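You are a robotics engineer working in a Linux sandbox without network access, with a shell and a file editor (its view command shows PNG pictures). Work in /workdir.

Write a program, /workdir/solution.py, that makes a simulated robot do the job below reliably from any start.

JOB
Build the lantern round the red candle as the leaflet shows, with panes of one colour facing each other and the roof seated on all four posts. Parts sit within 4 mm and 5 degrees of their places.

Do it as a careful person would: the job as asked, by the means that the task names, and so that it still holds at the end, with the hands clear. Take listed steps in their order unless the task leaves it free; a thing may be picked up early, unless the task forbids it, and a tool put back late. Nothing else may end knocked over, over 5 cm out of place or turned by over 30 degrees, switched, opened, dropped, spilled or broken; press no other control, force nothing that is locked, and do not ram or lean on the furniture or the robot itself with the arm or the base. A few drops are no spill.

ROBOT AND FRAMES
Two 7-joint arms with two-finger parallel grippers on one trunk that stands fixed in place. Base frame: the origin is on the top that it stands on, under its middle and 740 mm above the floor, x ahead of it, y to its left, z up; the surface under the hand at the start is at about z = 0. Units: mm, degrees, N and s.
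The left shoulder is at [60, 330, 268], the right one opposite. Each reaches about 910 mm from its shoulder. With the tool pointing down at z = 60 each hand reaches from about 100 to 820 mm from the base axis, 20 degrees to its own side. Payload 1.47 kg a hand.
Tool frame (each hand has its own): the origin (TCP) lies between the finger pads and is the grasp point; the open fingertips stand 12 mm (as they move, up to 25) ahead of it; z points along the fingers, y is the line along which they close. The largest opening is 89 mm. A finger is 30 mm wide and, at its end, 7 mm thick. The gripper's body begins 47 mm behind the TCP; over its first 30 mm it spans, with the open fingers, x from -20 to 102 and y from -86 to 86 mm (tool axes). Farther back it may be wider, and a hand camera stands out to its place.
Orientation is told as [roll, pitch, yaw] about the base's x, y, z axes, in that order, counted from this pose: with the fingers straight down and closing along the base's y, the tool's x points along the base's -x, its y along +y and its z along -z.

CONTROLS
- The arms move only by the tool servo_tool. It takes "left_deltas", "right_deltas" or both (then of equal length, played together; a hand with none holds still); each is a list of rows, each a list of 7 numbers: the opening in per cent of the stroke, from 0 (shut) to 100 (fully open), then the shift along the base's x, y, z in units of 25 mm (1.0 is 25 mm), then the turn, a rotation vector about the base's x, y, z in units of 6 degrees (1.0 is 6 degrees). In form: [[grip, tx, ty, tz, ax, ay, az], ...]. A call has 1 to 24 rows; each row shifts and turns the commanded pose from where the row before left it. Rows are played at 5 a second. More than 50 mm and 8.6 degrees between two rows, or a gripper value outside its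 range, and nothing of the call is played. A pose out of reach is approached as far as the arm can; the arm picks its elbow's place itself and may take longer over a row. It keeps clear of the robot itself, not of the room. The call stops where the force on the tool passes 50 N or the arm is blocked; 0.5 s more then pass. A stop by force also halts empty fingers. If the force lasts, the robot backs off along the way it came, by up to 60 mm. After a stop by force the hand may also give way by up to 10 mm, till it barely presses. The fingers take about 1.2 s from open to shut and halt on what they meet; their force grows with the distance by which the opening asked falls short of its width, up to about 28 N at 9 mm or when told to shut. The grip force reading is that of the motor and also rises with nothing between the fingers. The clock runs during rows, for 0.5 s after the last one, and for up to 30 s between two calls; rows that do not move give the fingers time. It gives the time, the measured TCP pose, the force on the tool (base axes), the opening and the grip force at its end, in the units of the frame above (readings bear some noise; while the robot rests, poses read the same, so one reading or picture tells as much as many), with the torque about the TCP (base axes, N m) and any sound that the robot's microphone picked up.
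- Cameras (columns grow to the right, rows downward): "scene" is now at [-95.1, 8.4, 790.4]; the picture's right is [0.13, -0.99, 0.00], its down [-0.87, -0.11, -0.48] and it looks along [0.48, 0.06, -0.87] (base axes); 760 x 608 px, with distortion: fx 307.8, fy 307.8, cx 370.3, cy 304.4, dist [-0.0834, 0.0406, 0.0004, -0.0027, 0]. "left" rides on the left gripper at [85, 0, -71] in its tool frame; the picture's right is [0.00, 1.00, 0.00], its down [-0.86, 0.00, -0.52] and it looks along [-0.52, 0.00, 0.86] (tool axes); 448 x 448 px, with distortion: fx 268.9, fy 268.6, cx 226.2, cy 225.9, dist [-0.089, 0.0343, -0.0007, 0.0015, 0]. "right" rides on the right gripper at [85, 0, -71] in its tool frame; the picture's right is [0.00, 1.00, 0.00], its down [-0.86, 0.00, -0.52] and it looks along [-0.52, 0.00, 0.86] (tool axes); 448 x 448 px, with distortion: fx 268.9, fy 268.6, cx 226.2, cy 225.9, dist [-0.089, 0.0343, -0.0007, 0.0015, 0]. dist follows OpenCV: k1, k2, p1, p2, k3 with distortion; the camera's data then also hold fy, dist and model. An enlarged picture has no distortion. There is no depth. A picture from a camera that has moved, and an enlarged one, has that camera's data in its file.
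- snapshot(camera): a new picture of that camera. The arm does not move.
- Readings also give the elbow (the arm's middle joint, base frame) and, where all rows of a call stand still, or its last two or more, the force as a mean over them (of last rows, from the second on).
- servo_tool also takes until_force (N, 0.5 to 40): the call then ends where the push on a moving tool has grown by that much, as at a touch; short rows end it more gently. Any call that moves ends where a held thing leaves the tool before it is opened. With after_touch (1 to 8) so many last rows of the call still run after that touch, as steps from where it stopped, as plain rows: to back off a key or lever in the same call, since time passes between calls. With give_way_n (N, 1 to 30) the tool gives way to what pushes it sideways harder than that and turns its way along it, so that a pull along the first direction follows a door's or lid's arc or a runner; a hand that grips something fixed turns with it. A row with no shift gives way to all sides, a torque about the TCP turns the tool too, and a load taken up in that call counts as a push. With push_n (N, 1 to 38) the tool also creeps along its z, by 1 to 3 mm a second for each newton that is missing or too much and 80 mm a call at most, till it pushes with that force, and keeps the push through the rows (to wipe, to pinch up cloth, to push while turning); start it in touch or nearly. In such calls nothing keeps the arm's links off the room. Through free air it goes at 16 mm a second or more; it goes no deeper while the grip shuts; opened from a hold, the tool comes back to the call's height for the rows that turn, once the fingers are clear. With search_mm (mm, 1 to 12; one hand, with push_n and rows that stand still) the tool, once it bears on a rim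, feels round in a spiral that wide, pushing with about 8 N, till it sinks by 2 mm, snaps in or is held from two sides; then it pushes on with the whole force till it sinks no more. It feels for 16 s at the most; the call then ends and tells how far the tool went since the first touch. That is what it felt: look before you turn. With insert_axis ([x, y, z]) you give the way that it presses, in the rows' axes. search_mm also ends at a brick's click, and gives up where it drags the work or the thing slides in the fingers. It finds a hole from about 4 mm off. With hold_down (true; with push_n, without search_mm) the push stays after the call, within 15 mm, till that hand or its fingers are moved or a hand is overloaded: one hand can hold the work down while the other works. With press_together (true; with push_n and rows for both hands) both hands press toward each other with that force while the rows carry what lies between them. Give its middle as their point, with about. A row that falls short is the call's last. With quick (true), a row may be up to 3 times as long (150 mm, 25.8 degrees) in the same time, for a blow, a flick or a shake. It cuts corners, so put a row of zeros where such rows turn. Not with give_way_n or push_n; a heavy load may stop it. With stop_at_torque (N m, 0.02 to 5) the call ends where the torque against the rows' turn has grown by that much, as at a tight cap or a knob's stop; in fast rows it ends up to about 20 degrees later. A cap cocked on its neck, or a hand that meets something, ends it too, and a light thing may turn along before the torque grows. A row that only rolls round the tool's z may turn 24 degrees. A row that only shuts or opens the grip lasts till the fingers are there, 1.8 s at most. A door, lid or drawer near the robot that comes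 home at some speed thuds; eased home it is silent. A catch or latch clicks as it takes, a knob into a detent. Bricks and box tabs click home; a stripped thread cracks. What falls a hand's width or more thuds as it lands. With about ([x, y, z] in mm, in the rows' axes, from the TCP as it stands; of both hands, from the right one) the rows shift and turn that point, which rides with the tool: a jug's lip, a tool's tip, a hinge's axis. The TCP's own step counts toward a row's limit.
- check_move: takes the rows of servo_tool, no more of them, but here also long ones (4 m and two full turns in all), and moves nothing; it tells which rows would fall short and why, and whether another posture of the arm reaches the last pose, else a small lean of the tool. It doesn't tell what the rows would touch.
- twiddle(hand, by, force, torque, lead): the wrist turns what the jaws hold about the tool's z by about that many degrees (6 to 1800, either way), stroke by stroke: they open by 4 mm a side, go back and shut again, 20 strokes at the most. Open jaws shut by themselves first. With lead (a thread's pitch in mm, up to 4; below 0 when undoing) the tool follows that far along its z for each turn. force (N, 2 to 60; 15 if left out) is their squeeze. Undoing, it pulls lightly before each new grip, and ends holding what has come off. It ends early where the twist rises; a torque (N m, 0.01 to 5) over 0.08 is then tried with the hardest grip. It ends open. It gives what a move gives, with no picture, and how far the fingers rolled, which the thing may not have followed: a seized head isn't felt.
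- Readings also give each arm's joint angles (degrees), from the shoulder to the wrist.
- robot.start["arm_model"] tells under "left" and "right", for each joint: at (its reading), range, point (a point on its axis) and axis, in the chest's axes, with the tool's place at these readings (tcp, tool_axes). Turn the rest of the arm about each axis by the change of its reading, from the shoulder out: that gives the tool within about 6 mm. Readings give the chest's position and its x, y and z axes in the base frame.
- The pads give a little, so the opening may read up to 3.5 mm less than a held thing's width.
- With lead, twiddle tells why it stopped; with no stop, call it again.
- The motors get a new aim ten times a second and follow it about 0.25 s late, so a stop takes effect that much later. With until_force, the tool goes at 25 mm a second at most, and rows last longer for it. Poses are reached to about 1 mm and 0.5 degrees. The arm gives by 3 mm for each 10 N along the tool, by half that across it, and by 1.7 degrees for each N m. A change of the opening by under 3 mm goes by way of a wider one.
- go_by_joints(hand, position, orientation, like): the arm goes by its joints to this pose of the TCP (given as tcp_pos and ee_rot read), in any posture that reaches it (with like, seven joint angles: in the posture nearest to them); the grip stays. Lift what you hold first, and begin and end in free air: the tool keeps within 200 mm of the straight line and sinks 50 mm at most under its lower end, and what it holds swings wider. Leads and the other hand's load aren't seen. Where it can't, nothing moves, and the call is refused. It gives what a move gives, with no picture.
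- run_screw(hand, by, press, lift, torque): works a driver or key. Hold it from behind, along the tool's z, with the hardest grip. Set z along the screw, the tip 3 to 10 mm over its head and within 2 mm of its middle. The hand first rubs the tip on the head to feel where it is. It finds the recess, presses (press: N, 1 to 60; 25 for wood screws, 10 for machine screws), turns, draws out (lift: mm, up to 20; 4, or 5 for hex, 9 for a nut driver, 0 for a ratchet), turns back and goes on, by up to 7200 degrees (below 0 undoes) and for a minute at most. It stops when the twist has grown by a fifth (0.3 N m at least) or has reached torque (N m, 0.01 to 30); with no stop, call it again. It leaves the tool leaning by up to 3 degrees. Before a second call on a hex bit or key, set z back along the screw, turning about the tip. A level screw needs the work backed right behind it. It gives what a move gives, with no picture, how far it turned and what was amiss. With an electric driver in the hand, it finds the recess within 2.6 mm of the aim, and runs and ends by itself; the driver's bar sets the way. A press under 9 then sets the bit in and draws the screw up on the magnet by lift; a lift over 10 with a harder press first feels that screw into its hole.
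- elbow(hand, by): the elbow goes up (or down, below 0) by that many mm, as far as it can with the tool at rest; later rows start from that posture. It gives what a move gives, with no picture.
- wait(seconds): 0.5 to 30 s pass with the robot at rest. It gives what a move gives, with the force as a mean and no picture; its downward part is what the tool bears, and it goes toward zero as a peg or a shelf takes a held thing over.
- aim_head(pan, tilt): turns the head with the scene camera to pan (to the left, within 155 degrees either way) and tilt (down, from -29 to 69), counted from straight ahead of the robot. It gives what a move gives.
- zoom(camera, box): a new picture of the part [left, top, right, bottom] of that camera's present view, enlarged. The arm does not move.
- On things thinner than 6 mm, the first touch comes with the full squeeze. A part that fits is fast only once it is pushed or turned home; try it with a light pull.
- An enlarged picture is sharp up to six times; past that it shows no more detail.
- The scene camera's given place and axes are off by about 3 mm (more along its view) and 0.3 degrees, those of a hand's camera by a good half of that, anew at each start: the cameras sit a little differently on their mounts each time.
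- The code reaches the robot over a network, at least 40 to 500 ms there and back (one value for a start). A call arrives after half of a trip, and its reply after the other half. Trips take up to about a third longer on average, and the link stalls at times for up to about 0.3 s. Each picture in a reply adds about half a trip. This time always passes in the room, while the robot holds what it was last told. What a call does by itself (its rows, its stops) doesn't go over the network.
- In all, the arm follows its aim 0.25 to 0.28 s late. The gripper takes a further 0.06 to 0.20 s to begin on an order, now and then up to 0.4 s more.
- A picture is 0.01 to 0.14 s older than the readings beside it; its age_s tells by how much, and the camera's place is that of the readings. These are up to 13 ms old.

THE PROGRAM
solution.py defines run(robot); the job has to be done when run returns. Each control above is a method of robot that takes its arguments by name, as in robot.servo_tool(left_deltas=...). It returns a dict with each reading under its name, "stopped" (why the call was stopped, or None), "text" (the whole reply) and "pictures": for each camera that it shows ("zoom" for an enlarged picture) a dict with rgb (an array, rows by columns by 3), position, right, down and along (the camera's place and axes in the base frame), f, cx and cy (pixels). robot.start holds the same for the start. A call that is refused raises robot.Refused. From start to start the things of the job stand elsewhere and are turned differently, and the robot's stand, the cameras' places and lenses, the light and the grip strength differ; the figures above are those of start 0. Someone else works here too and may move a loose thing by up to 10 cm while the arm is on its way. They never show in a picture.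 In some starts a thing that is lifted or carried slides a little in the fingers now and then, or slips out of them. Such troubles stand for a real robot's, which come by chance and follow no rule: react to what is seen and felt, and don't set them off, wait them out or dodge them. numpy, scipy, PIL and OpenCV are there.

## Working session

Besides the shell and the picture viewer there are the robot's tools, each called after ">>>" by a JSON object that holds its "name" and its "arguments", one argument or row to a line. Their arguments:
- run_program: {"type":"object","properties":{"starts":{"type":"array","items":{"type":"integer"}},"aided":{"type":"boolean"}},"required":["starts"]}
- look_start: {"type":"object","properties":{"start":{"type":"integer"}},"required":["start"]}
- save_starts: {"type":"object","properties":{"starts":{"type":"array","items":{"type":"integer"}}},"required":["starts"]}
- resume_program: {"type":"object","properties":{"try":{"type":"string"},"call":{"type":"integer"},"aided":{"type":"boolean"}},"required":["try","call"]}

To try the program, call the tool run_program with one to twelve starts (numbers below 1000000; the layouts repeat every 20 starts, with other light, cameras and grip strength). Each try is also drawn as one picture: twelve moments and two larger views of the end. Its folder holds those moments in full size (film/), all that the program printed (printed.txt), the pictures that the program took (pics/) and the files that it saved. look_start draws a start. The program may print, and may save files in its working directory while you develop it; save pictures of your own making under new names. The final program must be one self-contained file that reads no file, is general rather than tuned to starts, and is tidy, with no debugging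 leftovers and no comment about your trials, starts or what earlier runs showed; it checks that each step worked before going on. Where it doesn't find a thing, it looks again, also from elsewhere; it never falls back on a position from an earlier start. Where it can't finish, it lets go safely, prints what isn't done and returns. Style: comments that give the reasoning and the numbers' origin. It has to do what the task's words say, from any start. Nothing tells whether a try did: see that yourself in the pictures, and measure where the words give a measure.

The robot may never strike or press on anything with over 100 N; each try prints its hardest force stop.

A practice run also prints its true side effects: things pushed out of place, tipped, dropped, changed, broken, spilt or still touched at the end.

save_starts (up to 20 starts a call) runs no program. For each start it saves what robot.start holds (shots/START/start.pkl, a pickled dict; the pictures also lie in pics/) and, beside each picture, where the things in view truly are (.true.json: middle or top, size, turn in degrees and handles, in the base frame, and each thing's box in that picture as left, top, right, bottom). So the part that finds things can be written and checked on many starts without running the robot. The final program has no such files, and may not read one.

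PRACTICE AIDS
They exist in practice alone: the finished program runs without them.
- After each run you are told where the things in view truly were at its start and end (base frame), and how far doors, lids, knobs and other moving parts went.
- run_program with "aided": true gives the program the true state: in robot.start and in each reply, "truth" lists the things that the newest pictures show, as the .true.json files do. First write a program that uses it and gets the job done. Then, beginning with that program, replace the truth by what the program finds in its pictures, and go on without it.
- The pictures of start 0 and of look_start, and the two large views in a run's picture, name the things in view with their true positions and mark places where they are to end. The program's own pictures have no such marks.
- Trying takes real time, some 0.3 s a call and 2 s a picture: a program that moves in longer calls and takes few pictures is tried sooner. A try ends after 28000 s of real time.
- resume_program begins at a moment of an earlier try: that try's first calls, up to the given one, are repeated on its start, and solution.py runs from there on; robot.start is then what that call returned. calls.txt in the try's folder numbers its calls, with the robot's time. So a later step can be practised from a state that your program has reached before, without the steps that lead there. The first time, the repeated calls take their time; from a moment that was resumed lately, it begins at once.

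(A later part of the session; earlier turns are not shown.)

```bash
cd /workdir && cat src/50_bench.py
```

```text
# ----------------------------------------------------------------------------------------------
# The bench: what stands where, and how to find out.
# ----------------------------------------------------------------------------------------------

CLEAR = 185.0            # fingertips and carried parts cross at this height, over the posts
FLAT = np.array([1, 1, 0, 0, 0, 1.0])      # the pose numbers that are free on a table

# Where the parts stand in their blocks.
SLOTS = {POST: [pose([x, 0, RACK_FLOOR + POST_LENGTH]) for x in POST_HOLES],
         PANE: [pose([x, 0, RACK_FLOOR + PANE_HEIGHT], 90) for x in PANE_SLOTS]}

# Where they belong on the foot, in the leaflet's order. The grooves of each post face its
# neighbours; pane i stands between the posts i and i + 1.
PLACES = {(CANDLE, 0): pose([0, 0, FOOT_TOP - RECESS_DEPTH + CANDLE_HEIGHT]),
          **{(POST, i): pose(yaw=90 * i) @ pose([-SOCKET, -SOCKET, POST_TOP]) for i in range(4)},
          **{(PANE, i): pose(yaw=90 * i) @ pose([0, -SOCKET, FOOT_TOP + PANE_HEIGHT])
             for i in range(4)},
          (ROOF, 0): pose([0, 0, POST_TOP - ROOF_SOCKET_DEPTH + ROOF_HEIGHT])}

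# A way that an arm might go: legs are (stop, height to cross at); the note tells what it is for.
Way = namedtuple("Way", "cost arm legs note")


class Moved(Trouble):
    """Someone may have moved a thing."""

    def __init__(self, shape):
        super().__init__(f"the {NAMES[shape]} isn't where it was")
        self.shape = shape


class Missing(Trouble):
    def __init__(self, shape):
        super().__init__(f"the {NAMES[shape]} isn't standing anywhere in sight")
        self.shape = shape


def around(shape, T, margin):
    return np.vstack([box.corners() for box in shape.placed(T, margin)])


def standing(shape, T=np.eye(4)):
    return at_height(upright(T), LENGTH.get(shape, 0))


def stands(shape, T):
    return tilt_of(T) < 4 and abs(T[2, 3] - LENGTH[shape]) < 4


class Bench:
    def __init__(self, robot):
        self.robot = robot
        self.arms = left, right = Arm(robot, "left"), Arm(robot, "right")
        left.partner, right.partner = right, left
        self.busy = {left, right}          # the arms that aren't parked
        self.overview = None               # the head's last whole picture
        self.where = {}                    # the foot, the blocks and loose parts, as last seen
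        self.stale = set()                 # those of them that may have gone from there
        self.far = 280.0                   # the kit lies short of this x, the leaflet beyond it
        self.stock = {POST: [0, 1, 2, 3], PANE: [0, 1, 2, 3]}      # slots believed to be filled
        self.placed = {}                   # key of PLACES -> the part's pose on the foot

    @property
    def foot(self):
        return self.where[FOOT]

    def place(self, key):
        return self.foot @ PLACES[key]

    def in_rack(self, shape, slot):
        return self.where[RACKS[shape]] @ SLOTS[shape][slot]

    def built(self, arm=None, but=None):
        """Boxes for what is in the way of a look at the lantern: the parts on the foot and the
        one in the fingers. The dark foot shows through the panes, a post doesn't."""
        boxes = [box for key in self.placed if key != but and (but or key[0] is not PANE)
                 for box in key[0].placed(self.place(key), 0 if key[0] is PANE else 1)]
        if arm and arm.shape:
            boxes += arm.shape.placed(arm.part(), 0.2 if arm.shape is PANE else 1.5)
        return boxes

    def things(self, but=None):
        """All that is known to be there, as (shape, pose), but for the part at a pose."""
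        things = list(self.where.items())
        things += [(shape, self.in_rack(shape, slot)) for shape, slots in self.stock.items()
                   if RACKS[shape] in self.where for slot in slots]
        things += [(key[0], self.place(key)) for key in self.placed]
        return [(shape, T) for shape, T in things if but is None or norm(at(T) - at(but)) > 12]

    # -- room for the hands

    def obstacles(self, but=None):
        """Points all over the things, and over those parts of the robot that stay put."""
        boxes = [box for shape, T in self.things(but) for box in shape.placed(T)]
        boxes += [Box.along(arm.shoulder, arm.shoulder + 330 * Z, 42) for arm in self.arms]
        return np.vstack([box.dots() for box in [*boxes, *TRUNK, MAST]])

    def beyond_walls(self, points):
        """How far points may reach into a wall. One stands 200 mm or more behind the kit, another
        600 mm or more to the robot's right."""
        return max(0, points[:, 0].max() - self.far - 185, -580 - points[:, 1].min())

    def crowding(self, hand, opening, obstacles):
        """How badly a hand stands to what is around it; infinite if it would touch."""
        corners = hull(hand, opening)
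        near = obstacles[((obstacles > corners.min(0) - 20) & (obstacles < corners.max(0) + 20)).all(1)]
        room = min(box.moved(hand).distance(near).min(initial=20) for box in hand_boxes(opening))
        x, _, z = corners.T
        # Fingertips may be sent a little into the table: they stop at its touch.
        if room < 1 or z[:16].min() < -4 or z[16:].min() < 3:
            return np.inf
        # The leaflet leans back from just behind the kit.
        leaflet = max(0, (x - 0.7 * z).max() - self.far - 10)
        return 20 * max(0, 18 - room) + 3 * leaflet + 10 * self.beyond_walls(corners)

    def stops_at(self, arm, hand, opening, obstacles):
        """(cost, stop) for each way in which the arm may stand with its hand at a pose."""
        stops = arm.windings(hand)
        crowding = self.crowding(hand, opening, obstacles) if stops else np.inf
        return [(crowding + arm.strain(stop), stop) for stop in stops if crowding < np.inf]

    def free_spots(self, shape):
        """The few best places to stand a part on bare table: roomy, and between the arms."""
        grid = np.mgrid[150:self.far:30, -300:301:30].reshape(2, -1).T
        room = np.minimum(KDTree(self.obstacles()[:, :2]).query(grid)[0], self.far - grid[:, 0])
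        room -= norm(shape.corners(np.eye(4))[:, :2]).max()
        costs = np.where(room > 8, 4 * np.maximum(0, 70 - room) + norm(grid - [300, 0]) / 2, np.inf)
        spots = []
        while len(spots) < 4 and costs.min() < np.inf:
            best = grid[costs.argmin()]
            spots.append((costs.min(), standing(shape, pose([*best, 0]))))
            costs[norm(grid - best) < 80] = np.inf
        return spots

    # -- the arms' turns

    def cruise(self, arm):
        """The height at which the TCP crosses the table."""
        hang = norm(arm.tip() - at(arm.pose)) if arm.shape else 25
        return hang + CLEAR + (50 if (ROOF, 0) in self.placed else 0)

    def park(self, arm):
        """Out at its own side, clear of the other arm and of the head's view."""
        home = pose([330, 450 * arm.sign, 390])
        easy = arm.easy_yaw(home)
        yaws = [np.clip(arm.yaw, easy - reach, easy + reach) for reach in (120, 60, 0)]
        stops = next(filter(None, (arm.route((Stop(home @ pose(yaw=yaw), yaw), 330))
                                   for yaw in yaws)), None)
        if stops is None:
            raise Trouble(f"the {arm.side} arm finds no way aside")
        self.go(arm, stops)
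        self.busy.discard(arm)

    def use(self, arm):
        if arm.partner in self.busy:
            self.park(arm.partner)

    def go(self, arm, stops):
        self.busy.add(arm)
        arm.move(*stops, wary=not arm.shape and arm.bearing(stops[-1].pose)[1] < 370)
        if not arm.shape:
            arm.lift_elbow()

    def choose(self, ways, together=False):
        """The cheapest of the ways that its arm can go, and the stops along it; else None twice.
        Where a stop fails, those like it are likely to fail too, and get dearer."""
        def marks(stop):
            return np.r_[at(stop.pose) / 50, stop.yaw / 40, stop.pose[:2, 2] / 0.2]

        costs = np.array([way.cost for way in ways] + [np.inf])
        for _ in range(20):
            if costs.min() == np.inf:
                break
            way = ways[costs.argmin()]
            if not together:
                self.use(way.arm)
            stops = way.arm.route(*way.legs)
            if stops:
                return way, stops
            leg = -1 if len(way.legs) == 1 or way.arm.route(*way.legs[:-1]) else -2
            unlike = np.array([norm(marks(other.legs[leg][0]) - marks(way.legs[leg][0]))
                               if other.arm is way.arm else np.inf for other in ways])
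            costs[:-1] += np.where(unlike < 0.1, np.inf, 200 * np.exp(-unlike ** 2))
        return None, None

    def watch(self, T, height, ahead, yaws=range(0, 360, 30), arms=None):
        """Takes a hand `ahead` mm past a place, so that its camera is nearly over it. Gives the
        arm. `yaws` are the hand's turns to choose from."""
        ways = []
        for arm, yaw in itertools.product(arms or self.arms, yaws):
            hand = pose(at(T) * [1, 1, 0], yaw) @ pose([ahead, 0, height])
            eye = at(hand @ arm.camera)
            # The trunk or an arm's own column may stand between the camera and the place.
            hidden = any(box.hides(eye, at(T)[None]).any()
                         for box in [MAST, *TRUNK, arm.limbs()[0], arm.partner.limbs()[0]])
            cost = abs(arm.bearing(T)[1] - 380) / 4 + 25 * (arm not in self.busy) \
                + 100 * (not arm.calibrated) + 500 * hidden
            ways += [Way(cost + arm.strain(stop, arm.yaw), arm, [(stop, self.cruise(arm))], None)
                     for stop in arm.windings(hand) if not self.beyond_walls(hull(hand, STROKE))]
        way, stops = self.choose(ways)
        if way is None:
            raise Trouble(f"no hand can get over {at(T).round()}")
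        self.go(way.arm, stops)
        return way.arm

    # -- finding things

    def scene(self, points=None):
        """A picture from the head, enlarged to the points."""
        blockers = self.arms[0].robot_boxes()
        if points is None:
            picture = self.robot.snapshot(camera="scene")["pictures"]["scene"]
            self.overview = View(picture, blockers=blockers)
            return self.overview
        picture = self.robot.zoom(camera="scene", box=self.overview.box_round(points))
        return View(picture["pictures"]["zoom"], blockers=blockers, white=self.overview.white)

    def lookouts(self):
        """Ways to take a picture of the table: from the head, turned this way and that, then
        from the hands, place by place."""
        for arm in self.arms:
            self.use(arm)
        yield self.scene
        # The head sits behind its axis, so a pan shifts the viewpoint as well.
        for pan in (35.0, -35.0, 0.0):
            self.robot.aim_head(pan=pan, tilt=62.0)
            yield self.scene
        for arm in self.arms:
            for x, y in ((300, 480), (380, 260), (300, 60), (150, 170), (480, 450), (480, 60)):
                with suppress(Trouble):
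                    yield self.watch(pose([x, y * arm.sign, 0]), 400, -20, arms=[arm]).look

    def recognise(self, shape, view, look):
        """Notes where the thing is, if it stands on the table in this view."""
        last = self.where.get(shape)
        for rough in spot(view, shape, standing(shape), least=0.25)[:3]:
            blockers = [box.moved(rough @ inv(last)) for box in self.built()] \
                if shape is FOOT and self.placed else []
            found = fit(shape, rough, [look(around(shape, rough, 15))], (3, 3, 3, 0.3, 0.3, 3),
                        blockers)
            # One block passes for the other with a support of up to 0.6.
            if found.support > (0.68 if shape in RACKS.values() else 0.6) and found.count > 60:
                T = standing(shape, found.pose)
                self.where[shape] = T if last is None else nearest_alike(T, last, shape.period)
                self.stale.discard(shape)
                if shape not in LENGTH:
                    self.far = max(self.far, shape.corners(T)[:, 0].max())
                return True
        return False

    def locate(self, shape):
        """Where a thing stands on the table; it is looked for if that isn't known."""
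        if shape in self.stale or shape not in self.where:
            if not any(self.recognise(shape, look(), look) for look in self.lookouts()):
                raise Missing(shape)
        return self.where[shape]

    def refresh(self, arm, shape, spread=3.0, views=()):
        """A close look at a thing on the table from where the hand is, unless it is hidden."""
        guess = self.where[shape]
        views = [arm.look(around(shape, guess, 3 * spread)), *views]
        # To a camera that isn't calibrated, the table is a little higher or lower, and aslant.
        spread = FLAT * spread + (1 - FLAT) * [0, 0, 2, 0.2, 0.2, 0] * (not arm.calibrated)
        found = fit(shape, guess, views, spread, self.built(arm) if shape is FOOT else [])
        if found.count > 40:
            if found.support < 0.42:
                raise Moved(shape)
            self.where[shape] = standing(shape, found.pose)
        return self.where[shape]

    def calibrate(self, arm):
        """Sights the foot from several sides and two heights, to learn how the camera sits. An arm
        that can't get round the foot goes without, and only fetches."""
        self.use(arm)
        easy = arm.easy_yaw(self.foot)
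        sightings, misses = [], 0
        for yaw, offset in ((-85, (10, 40, 300)), (-85, (-20, -35, 210)), (0, (40, 35, 210)),
                            (0, (-40, -40, 300)), (85, (60, -30, 300)), (85, (0, 35, 210)),
                            (130, (40, 0, 260)), (45, (70, 0, 240)), (-45, (70, 0, 280)),
                            (-130, (40, 0, 230))):
            yaw = easy + yaw * arm.sign
            goal = Stop(pose(at(self.foot), yaw) @ pose(offset), yaw)
            stops = arm.route((goal, self.cruise(arm))) if len(sightings) < 6 else None
            if stops is None:
                continue
            self.go(arm, stops)
            if not sightings:
                arm.white = arm.look().table_colour()
            view = arm.look(around(FOOT, self.foot, 18))
            first = fit(FOOT, self.foot, [view], (6, 6, 2, 0.3, 0.3, 3), self.built())
            found = fit(FOOT, first.pose, [view], (2, 2, 2, 1, 1, 1), self.built())
            if found.count > 180 and found.support > 0.7:
                self.where[FOOT] = standing(FOOT, found.pose)
                sightings.append((view, found))
            elif found.count > 180 and (misses := misses + 1) > 2:
                raise Moved(FOOT)
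        if len(sightings) >= 3:
            mount, foot, misfit = calibrate(sightings, self.foot)
            if misfit > 8:
                raise Moved(FOOT)
            arm.mount, arm.calibrated, self.where[FOOT] = mount, True, foot

    # -- posts and panes

    def sight_post(self, arm, guess, spread, blockers=()):
        """The pose of a post whose top faces the hand, grooves and all, or None."""
        view = arm.look(apply(guess, CORNERS * (12 + 2 * spread)))
        found = fit(POST, guess, [view], (spread, spread, 0.5, 0.5, 0.5, 2), blockers)
        return groove_turn(found.pose, [view], blockers) if found.support > 0.5 else None

    def measure_post(self, arm, corner):
        """Where the top of a post in the lantern is: it can lean in its socket."""
        key = POST, corner % 4
        view = arm.look(apply(self.place(key), CORNERS * 16))
        found = max((fit(POST, self.place(key), [view], (s, s, 0.3, 0.4 * s, 0.4 * s, 1.5),
                         self.built(arm, key)) for s in (1, 2.5)), key=lambda f: round(f.support * 6))
        if found.support < 0.45:
            raise Trouble("a post isn't standing in its socket")
        self.placed[key] = inv(self.foot) @ found.pose
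        return found.pose

    def read_panes(self, arm):
        """The colour of each pane in the block, by slot. From over the block's middle no pane
        covers another."""
        poses = [self.in_rack(PANE, slot) for slot in range(4)]
        view = arm.look(np.vstack([around(PANE, T, 8) for T in poses]))
        block = PANE_RACK.placed(self.where[PANE_RACK], -0.3)
        colours = {}
        for slot, T in enumerate(poses):
            # A pane leans by 2 degrees either way; halfway up, its face shows whichever it is.
            support = max(fit(PANE, T @ pose(-109 * Z) @ turn(X, lean) @ pose(109 * Z), [view],
                              (1, 0.5, 0.3, 0.3, 0.3, 0.5), block).support for lean in (-2, 2))
            _, tint, _ = view.tint_at(apply(T, np.linspace([-32, 0, -53], [32, 0, -53], 17)))
            _, _, light = view.tint_at(apply(T, np.linspace([-32, 0, -98], [32, 0, -98], 17)))
            # An empty slot is under 0.25 times as bright as the table, a filled one over 0.37.
            # Amber has a saturation over 0.28, frosted under 0.11.
            if support > 0.4 and light > 0.3:
                colours[slot] = "amber" if tint > 0.18 else "frosted"
        return colours

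    # -- parts that have fallen

    def scout(self, shape, near, radius, colour, guesses=()):
        """Pictures the table round a place from as many of four sides as can be. Gives the best
        fit of a stray part there."""
        def fitting(T):
            x, _, z = shape.corners(T).T
            # Behind the kit is the leaflet, with drawings of the parts.
            return (z.min() > -4 and (x - 0.7 * z).min() < self.far + 40
                    and colour in (None, colour and pane_colour(T, views, self.built())))

        place = pose([min(near[0], self.far + 10), max(near[1], -450), 0])
        region = np.c_[circle(radius) + near[:2], [0] * 48]
        for arm in self.arms:
            arm.opening = STROKE
        arm = self.watch(place, 380, -45)
        views = [arm.look(region)]
        easy = arm.easy_yaw(place)
        for yaw in sorted(easy + wrap(arm.yaw + np.array([90, 180, 270]) - easy)):
            with suppress(Trouble):
                views.append(self.watch(place, 380, -45, [yaw], [arm]).look(region))
        return pick_out(shape, views, self.things(), near, radius / (3 if guesses else 1), fitting, guesses)

    def wick_sign(self, candle):
        """How plainly the pale wick shows against the top of a candle that lies: over 0.4 if it is
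        there, under 0.15 if not."""
        with suppress(Trouble):
            facing = np.degrees(np.arctan2(-candle[1, 2], -candle[0, 2]))
            arm = self.watch(candle @ pose(100 * Z), 215, 70, facing + np.arange(-90, 91, 30))
            view = arm.look(apply(candle, CORNERS * 30))
            face = apply(candle, np.mgrid[-12:12.1:0.5, -12:12.1:0.5, 0:1].reshape(3, -1).T)
            if view.shows(face).all():
                _, strength, _ = view.tint(view.sample(view.rgb, view.project(face)[None])[0])
                return 1 - np.percentile(strength, 0.5) / np.median(strength)
        return 0.25

    def find_stray(self, shape, near, colour=None):
        """Looks for a part that may lie in any pose: round `near`, and then all over the table.
        Gives the pose, or None."""
        grid = [np.array([x, y, 0]) for x in (130, 390) for y in (-420, -140, 140, 420)]
        for place in [near, *sorted(grid, key=lambda p: norm(p - near))]:
            with suppress(Trouble):
                found = self.scout(shape, place, 210, colour)
                # Clutter gets a support of up to 0.5; so may a part with its length misplaced.
                if found.support > 0.4:
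                    found = self.scout(shape, middle_of(shape, found.pose), 160, colour, [found.pose])
                if found.support > 0.62:
                    break
        else:
            return None
        ends = [found.pose, flipped(shape, found.pose)]
        if shape is CANDLE and 55 < tilt_of(found.pose) < 125:
            return max(ends, key=self.wick_sign)
        T = found.pose if shape is ROOF else min(ends, key=tilt_of)
        return standing(shape, T) if stands(shape, T) else T
```

```bash
cd /workdir && sed -n 1,330p src/60_build.py
```

```text
# ----------------------------------------------------------------------------------------------
# The job.
# ----------------------------------------------------------------------------------------------

# A way to take a part: the hand's pose in the part's frame, the opening before, the width between
# the pads, and how much less it is liked than the best.
Grip = namedtuple("Grip", "hand opening width cost")


def top_grips(depth, opening, width, turns, leans, rise=0.0, aside=0.0, cost=0):
    """With the TCP `depth` below the top. A leaning hand turns about the middle of its pads."""
    return [Grip(pose([aside, 0, rise * abs(lean) - depth - 14], yaw) @ turn(Y, lean) @ pose(14 * Z),
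                 opening, width, cost)
            for yaw in range(0, 360, turns) for lean in {*leans, *(-n for n in leans)}]


def side_grips(yaws, downs, out, opening, width):
    """Square to the part's length, with its top left free and the camera at the other end."""
    return [Grip(pose(-down * Z, yaw) @ turn(Y, -90) @ pose(out * Z), opening, width, 0)
            for yaw in yaws for down in downs]


# Each grip is as deep as the things around it allow; a pane that leans on another leaves no more
# than a strip for the fingertips. A part that lies is taken from the side and handed to
# the other hand; a flat pane by its edges, with the fingertips on the table.
TOP_GRIPS = {CANDLE: top_grips(8, 74, 50, 30, (0, 15, 30, 50)),
             POST: top_grips(16, 38, 18, 90, (0, 15, 30)),
             PANE: top_grips(6, 22, 3, 180, (0, 15, 30)) + [
                 grip for depth, cost in ((-9, 250), (-17, 450)) for aside in (0, -20, 20)
                 for grip in top_grips(depth, 17, 3, 180, (0, 15), 0.15, aside, cost + 2 * abs(aside))],
             ROOF: top_grips(-0.5, 52, 28, 30, (0, 12, 22), rise=0.26)}
SIDE_GRIPS = {CANDLE: side_grips(range(0, 360, 15), (52,), 4, 74, 50),
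              POST: side_grips((0, 90, 180, 270), (95, 115, 135), 18, 34, 18),
              PANE: side_grips((90, 270), (78, 100), 8, STROKE, PANE_WIDTH)
              + side_grips((0, 180), (85, 105), 38, 18, 3)}

HOVER = 85.0             # from this far back along the fingers, the hand takes its first close look

# How a part is put in: the height of the rim that it has to pass, an offset at which it is sure to
# land on that rim, and its play to either side.
Entry = namedtuple("Entry", "rim aside play")
ENTRIES = {CANDLE: Entry(FOOT_TOP, 9 * X, (0.9, 0.9)), POST: Entry(FOOT_TOP, 12 * X, (0.7, 0.7)),
           PANE: Entry(POST_TOP, -5 * Y, (1.4, 0.6)), ROOF: Entry(POST_TOP, 7 * X, (1.2, 1.2))}


def squared(shape, hold):
    """A part's pose in the hand once the pads have closed: they centre it between them and lay
    their faces on it, but leave it as it was along them."""
    across = unit(hold[1, :3] * [1, 1, 0])
    T = swing(hold[:3, :3] @ (across.round() if shape in RACKS else across), Y) @ hold
    if shape is CANDLE:
        T = nearest_alike(T, np.eye(4), shape.period)
    return shifted(T, -Y * T[1, 3])


def meeting(giver):
    """The pose of a hand that offers a part: leaning by 45 degrees, as the other will."""
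    return pose([310, 40 * giver.sign, 380], -90 * giver.sign) @ turn(Y, -45)


class Search:
    """Where a hole may be, given the touches that missed it. Offsets are along the hole's sides;
    `play` is the room to either side."""

    def __init__(self, play, doubt):
        self.play = np.array(play, float)
        self.grid = np.moveaxis(np.mgrid[-4:4.01:0.1, -4:4.01:0.1], 0, -1)
        # Sightings are good to half a millimetre as a rule, now and then to one or two.
        self.belief = sum(share / s ** 2 * np.exp(-0.5 * (norm(self.grid) / s / doubt) ** 2)
                          for share, s in ((0.7, 0.45), (0.3, 1.2)))

    def goes_in(self, offset, blur):
        return (0.5 + 0.5 * np.tanh((self.play - abs(self.grid - offset)) / blur)).prod(-1)

    def missed(self, offset):
        self.belief *= 1 - 0.9 * self.goes_in(offset, 0.2)

    def best(self):
        kernel = self.goes_in(np.zeros(2), 0.45)
        chance = cv2.filter2D(self.belief, -1, kernel, borderType=cv2.BORDER_CONSTANT)
        return self.grid.reshape(-1, 2)[chance.argmax()]


class Builder(Bench):
    def __init__(self, robot):
        super().__init__(robot)
        self.surveyed = False
        self.colours = {}                  # key of a placed pane -> its colour
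        self.lost = {}                     # a part that has got away -> near where it did
        self.fumbled = []                  # poses of the hand at which a grip failed
        self.vain_searches = 0

    # -- what comes next

    def next_part(self):
        return next((key[0] for key in PLACES if key not in self.placed), None)

    def next_colour(self):
        return "amber" if list(self.colours.values()).count("amber") < 2 else "frosted"

    def targets(self, shape):
        """The places that the next part may go to, as (key, pose), in all the turns that fit."""
        keys = [key for key in PLACES if key[0] is shape and key not in self.placed]
        if shape is PANE:
            keys = [(PANE, (side + 2) % 4) for (_, side), colour in self.colours.items()
                    if colour == self.next_colour()] or keys
        period = {CANDLE: 30, POST: 360}.get(shape, shape.period)
        return [(key, self.place(key) @ pose(yaw=yaw))
                for key in keys for yaw in range(0, 360, period)]

    def note_placed(self, key):
        self.lost.pop(key[0], None)
        self.where.pop(key[0], None)
        if key[0] is PANE:
            self.colours[key] = self.next_colour()
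        self.placed[key] = PLACES[key]

    # -- taking

    def plan(self, shape, source):
        """How to take a part: such that it can go straight into the lantern; else such that it can
        be handed over; else such that it can be stood somewhere handier."""
        obstacles = self.obstacles(but=source)
        targets, spots = self.targets(shape), self.free_spots(shape)
        sources = [source]
        if shape in RACKS and tilt_of(source) > 10:        # either end of these may be the top
            sources.append(flipped(shape, source))

        def to_lantern(arm, grip):
            return [(0, T @ grip.hand) for _, T in targets
                    if arm.calibrated and tilt_of(grip.hand) < 35]

        def to_partner(arm, grip):
            return [(300 * (not arm.partner.calibrated), meeting(arm))]

        def to_table(arm, grip):
            return [(cost, T @ pose(yaw=yaw) @ grip.hand)
                    for cost, T in spots for yaw in (0, 120, 240)]

        for grips, onward in ((TOP_GRIPS, to_lantern), (SIDE_GRIPS, to_partner),
                              (TOP_GRIPS, to_table)):
            ways = []
            for arm, T, grip in itertools.product(self.arms, sources, grips.get(shape, [])):
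                hand, hover = T @ grip.hand, T @ grip.hand @ pose(HOVER * Z)
                picks = self.stops_at(arm, hand, grip.opening, obstacles)
                if not picks or np.inf in (self.crowding(hover, grip.opening, obstacles),
                                           self.crowding(hand, grip.width, obstacles)):
                    continue
                cost = grip.cost + 25 * (arm not in self.busy) \
                    + sum(300 for other in self.fumbled if norm(unstep(inv(other) @ hand)) < 7)
                height = CLEAR + norm(apply(inv(grip.hand), -LENGTH[shape] * Z))
                drops = [(a + b, stop) for a, goal in onward(arm, grip)
                         for b, stop in self.stops_at(arm, goal, grip.opening, obstacles)]
                ways += [Way(cost + a + b + 0.15 * abs(drop.yaw - pick.yaw), arm,
                             [(Stop(hover, pick.yaw), self.cruise(arm)), (pick, 0), (drop, height)],
                             (T, grip))
                         for (a, pick), (b, drop) in itertools.product(picks, drops)]
            way, _ = self.choose(ways)
            if way:
                return way
        raise Trouble(f"no arm can take the {NAMES[shape]} from where it is")

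    def grasp(self, arm, shape, source, grip, stop, height, sight):
        """Grips the part at `source`, coming along the fingers. `sight` looks at it from where the
        hand is, and betters a guess of its pose."""
        def hand_at(back):
            return nearest_alike(part, source, shape.period) @ grip.hand @ pose(back * Z)

        part = source
        stops = arm.route((Stop(hand_at(HOVER), stop.yaw), height))
        if stops is None:
            raise Trouble(f"the {arm.side} arm finds no way to the {NAMES[shape]}")
        arm.opening = grip.opening
        self.go(arm, stops)
        part = sight(arm, part)
        arm.move(hand_at(48), stride=15)
        part = sight(arm, part)
        self.fumbled.append(hand_at(0))
        # A flat pane leaves the open fingers 2 mm a side; one that lands on it stops 3 mm high.
        for aside in (0, 1.8, -1.8, 0) if grip.opening - grip.width < 10 else ():
            beside = pose(aside * Y)
            arm.move(hand_at(14) @ beside, stride=SLOW)
            arm.shift_to(at(hand_at(9) @ beside), stride=2)
            if not arm.feel_to(at(hand_at(0) @ beside), force=3, stride=1.5) or arm.lowest() < 1.3:
                break
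        if grip.opening - grip.width >= 10:
            if arm.feel_to(at(hand_at(7)), force=4, stride=4):
                raise Trouble(f"the fingers met something on the way to the {NAMES[shape]}")
            arm.feel_to(at(hand_at(0)), force=3, stride=2)
        arm.grip(0)
        if not max(grip.width - 3.5, 1.2) < arm.width < grip.width + 1.5:
            width = arm.width
            arm.grip(grip.opening)
            raise Trouble(f"the fingers closed to {width} mm, not on the {NAMES[shape]}")
        self.fumbled.clear()
        arm.shape, arm.held_width, arm.free_width = shape, arm.width, grip.opening
        arm.hold = squared(shape, inv(arm.pose) @ part)

    def take(self, shape, source, sight):
        way = self.plan(shape, source)
        self.grasp(way.arm, shape, *way.note, *way.legs[0], sight)
        self.where.pop(shape, None)
        if RACKS.get(shape) in self.where:
            self.stock[shape] = [slot for slot in self.stock[shape]
                                 if apart(self.in_rack(shape, slot), source) > 12]
        way.arm.shift_to(at(way.arm.pose) + Z * 32, stride=5)

    def sight_loose(self, arm, shape, guess, blockers):
        """A close look at a part in any pose. A post's grooves are read if its top shows."""
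        if shape is POST and guess[:3, 2] @ arm.pose[:3, 2] > 0.8:
            seen = self.sight_post(arm, guess, 2, blockers)
        else:
            found = fit(shape, guess, [arm.look(around(shape, guess, 10))],
                        (1.5, 1.5, 1.5, 0.7, 0.7, 0.7), blockers)
            seen = found.pose if found.support > 0.4 else None
        if seen is None:
            raise Moved(shape)
        return seen

    def fetch_loose(self, shape):
        """Takes a part that isn't in a block, unless it has dropped right into its place."""
        def sight(arm, T):
            return self.sight_loose(arm, shape, T, [box for other, U in self.things(but=source)
                                                    if other is not PANE for box in other.placed(U, -0.5)])

        source = self.locate(shape)
        if shape not in RACKS and stands(shape, source):
            return self.take(shape, source, lambda arm, _: self.refresh(arm, shape, 5))
        if shape is POST and tilt_of(source) < 20:
            source = self.where[POST] = sight(self.watch(source, source[2, 3] + 100, 45), source)
        for key, T in self.targets(shape):
            off = unstep(inv(T) @ (source if shape is POST else nearest_alike(source, T, shape.period)))
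            if max(norm(off[:3]), norm(off[3:])) < 3:
                return self.note_placed(key)
        return self.take(shape, source, sight)

    def fetch_post(self):
        """Takes a post from its block. False if there is none."""
        self.locate(POST_RACK)
        for slot in sorted(range(4), key=lambda slot: slot not in self.stock[POST]):
            arm = self.watch(self.in_rack(POST, slot), 260, 45)
            self.refresh(arm, POST_RACK, 5)
            source = self.sight_post(arm, self.in_rack(POST, slot), 2)
            if source is not None:
                break
        else:
            return False

        def sight(arm, _):
            seen = self.sight_post(arm, source, 2.5)
            if seen is None or abs(wrap(yaw_of(seen) - yaw_of(source))) > 20:
                raise Moved(POST_RACK)
            return upright(seen)

        self.take(POST, upright(source), sight)
        return True

    def fetch_pane(self):
        """Takes a pane of the colour that is due from its block. False if there is none."""
        rack = self.locate(PANE_RACK)
        arm = self.watch(rack, 200, 15, yaws=yaw_of(rack) + np.array([-90, 90]))
        self.refresh(arm, PANE_RACK, 5)
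        colours = self.read_panes(arm)
        self.stock[PANE] = list(colours)
        slot = next((slot for slot in colours if colours[slot] == self.next_colour()), None)
        if slot is not None:
            self.take(PANE, self.in_rack(PANE, slot),
                      lambda arm, _: self.refresh(arm, PANE_RACK) @ SLOTS[PANE][slot])
        return slot is not None

    def fetch(self, shape):
        """Takes the next part, from wherever it is."""
        if shape in self.lost:
            self.where.pop(shape, None)
            self.stale.discard(shape)
            # Once the amber panes are in, any other is frosted.
            amber = shape is PANE and self.next_colour() == "amber"
            found = self.find_stray(shape, self.lost.pop(shape), "amber" if amber else None)
            if found is None:
                self.vain_searches += 1
                raise Trouble(f"the {NAMES[shape]} is nowhere to be seen")
            self.where[shape] = found
        if shape in self.where or shape not in RACKS:
            self.fetch_loose(shape)
        elif not (self.fetch_post() if shape is POST else self.fetch_pane()):
            self.lost[shape] = at(self.where[RACKS[shape]])
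            raise Trouble(f"no fitting {NAMES[shape]} is to be made out in its block")

    # -- passing on

    def carry(self, arm, targets):
        """Carries the held part over one of the targets (cost, pose, note) that the arm can reach.
        Gives its note, or None."""
        obstacles = self.obstacles()
        way, stops = self.choose([
            Way(extra + cost + 0.15 * abs(stop.yaw - arm.yaw), arm, [(stop, self.cruise(arm))], note)
            for extra, T, note in targets
            for cost, stop in self.stops_at(arm, T @ inv(arm.hold), arm.free_width, obstacles)])
        if way is None:
            return None
        self.go(arm, stops[:-1] if stops[-1].pose[2, 3] < self.cruise(arm) else stops)
        return way.note

    def hand_over(self, giver):
        """The other hand takes a part that is held from the side by its top."""
        taker, shape = giver.partner, giver.shape
        if not self.carry(giver, [(0, meeting(giver) @ giver.hold, True)]):
            raise Trouble(f"the {giver.side} arm can't offer the {NAMES[shape]}")
        self.check_hold(giver)
        part = giver.part()
        way, _ = self.choose([Way(grip.cost + taker.strain(stop, taker.yaw), taker, [(stop, 460)], grip)
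                              for grip in TOP_GRIPS[shape] if tilt_of(grip.hand) < 1
                              for stop in taker.windings(part @ grip.hand)], together=True)
        if way is None:
            raise Trouble(f"the {taker.side} arm can't take the {NAMES[shape]} over")
        self.grasp(taker, shape, part, way.note, *way.legs[0],
                   lambda arm, T: self.sight_loose(arm, shape, T, []))
        self.let_go(giver)
        self.park(giver)

    def stow(self, arm):
        """Puts the held part on a free spot of the table. One that can't stand there is lowered
        aslant till it touches, and then lies."""
        shape = arm.shape
        lies = shape is PANE or tilt_of(arm.hold) > 60
        attitude = arm.hold if tilt_of(arm.hold) > 60 else turn(X, 45 * lies)
        rests = [(cost, pose(at(T), yaw) @ step(np.r_[0, 0, 0, unstep(attitude)[3:]]))
                 for cost, T in self.free_spots(shape) for yaw in range(0, 360, 30)]
        rests = [(cost, shifted(T, Z * (8 * lies - shape.corners(T)[:, 2].min()))) for cost, T in rests]
        rest = self.carry(arm, [(cost, T, T) for cost, T in rests])
```

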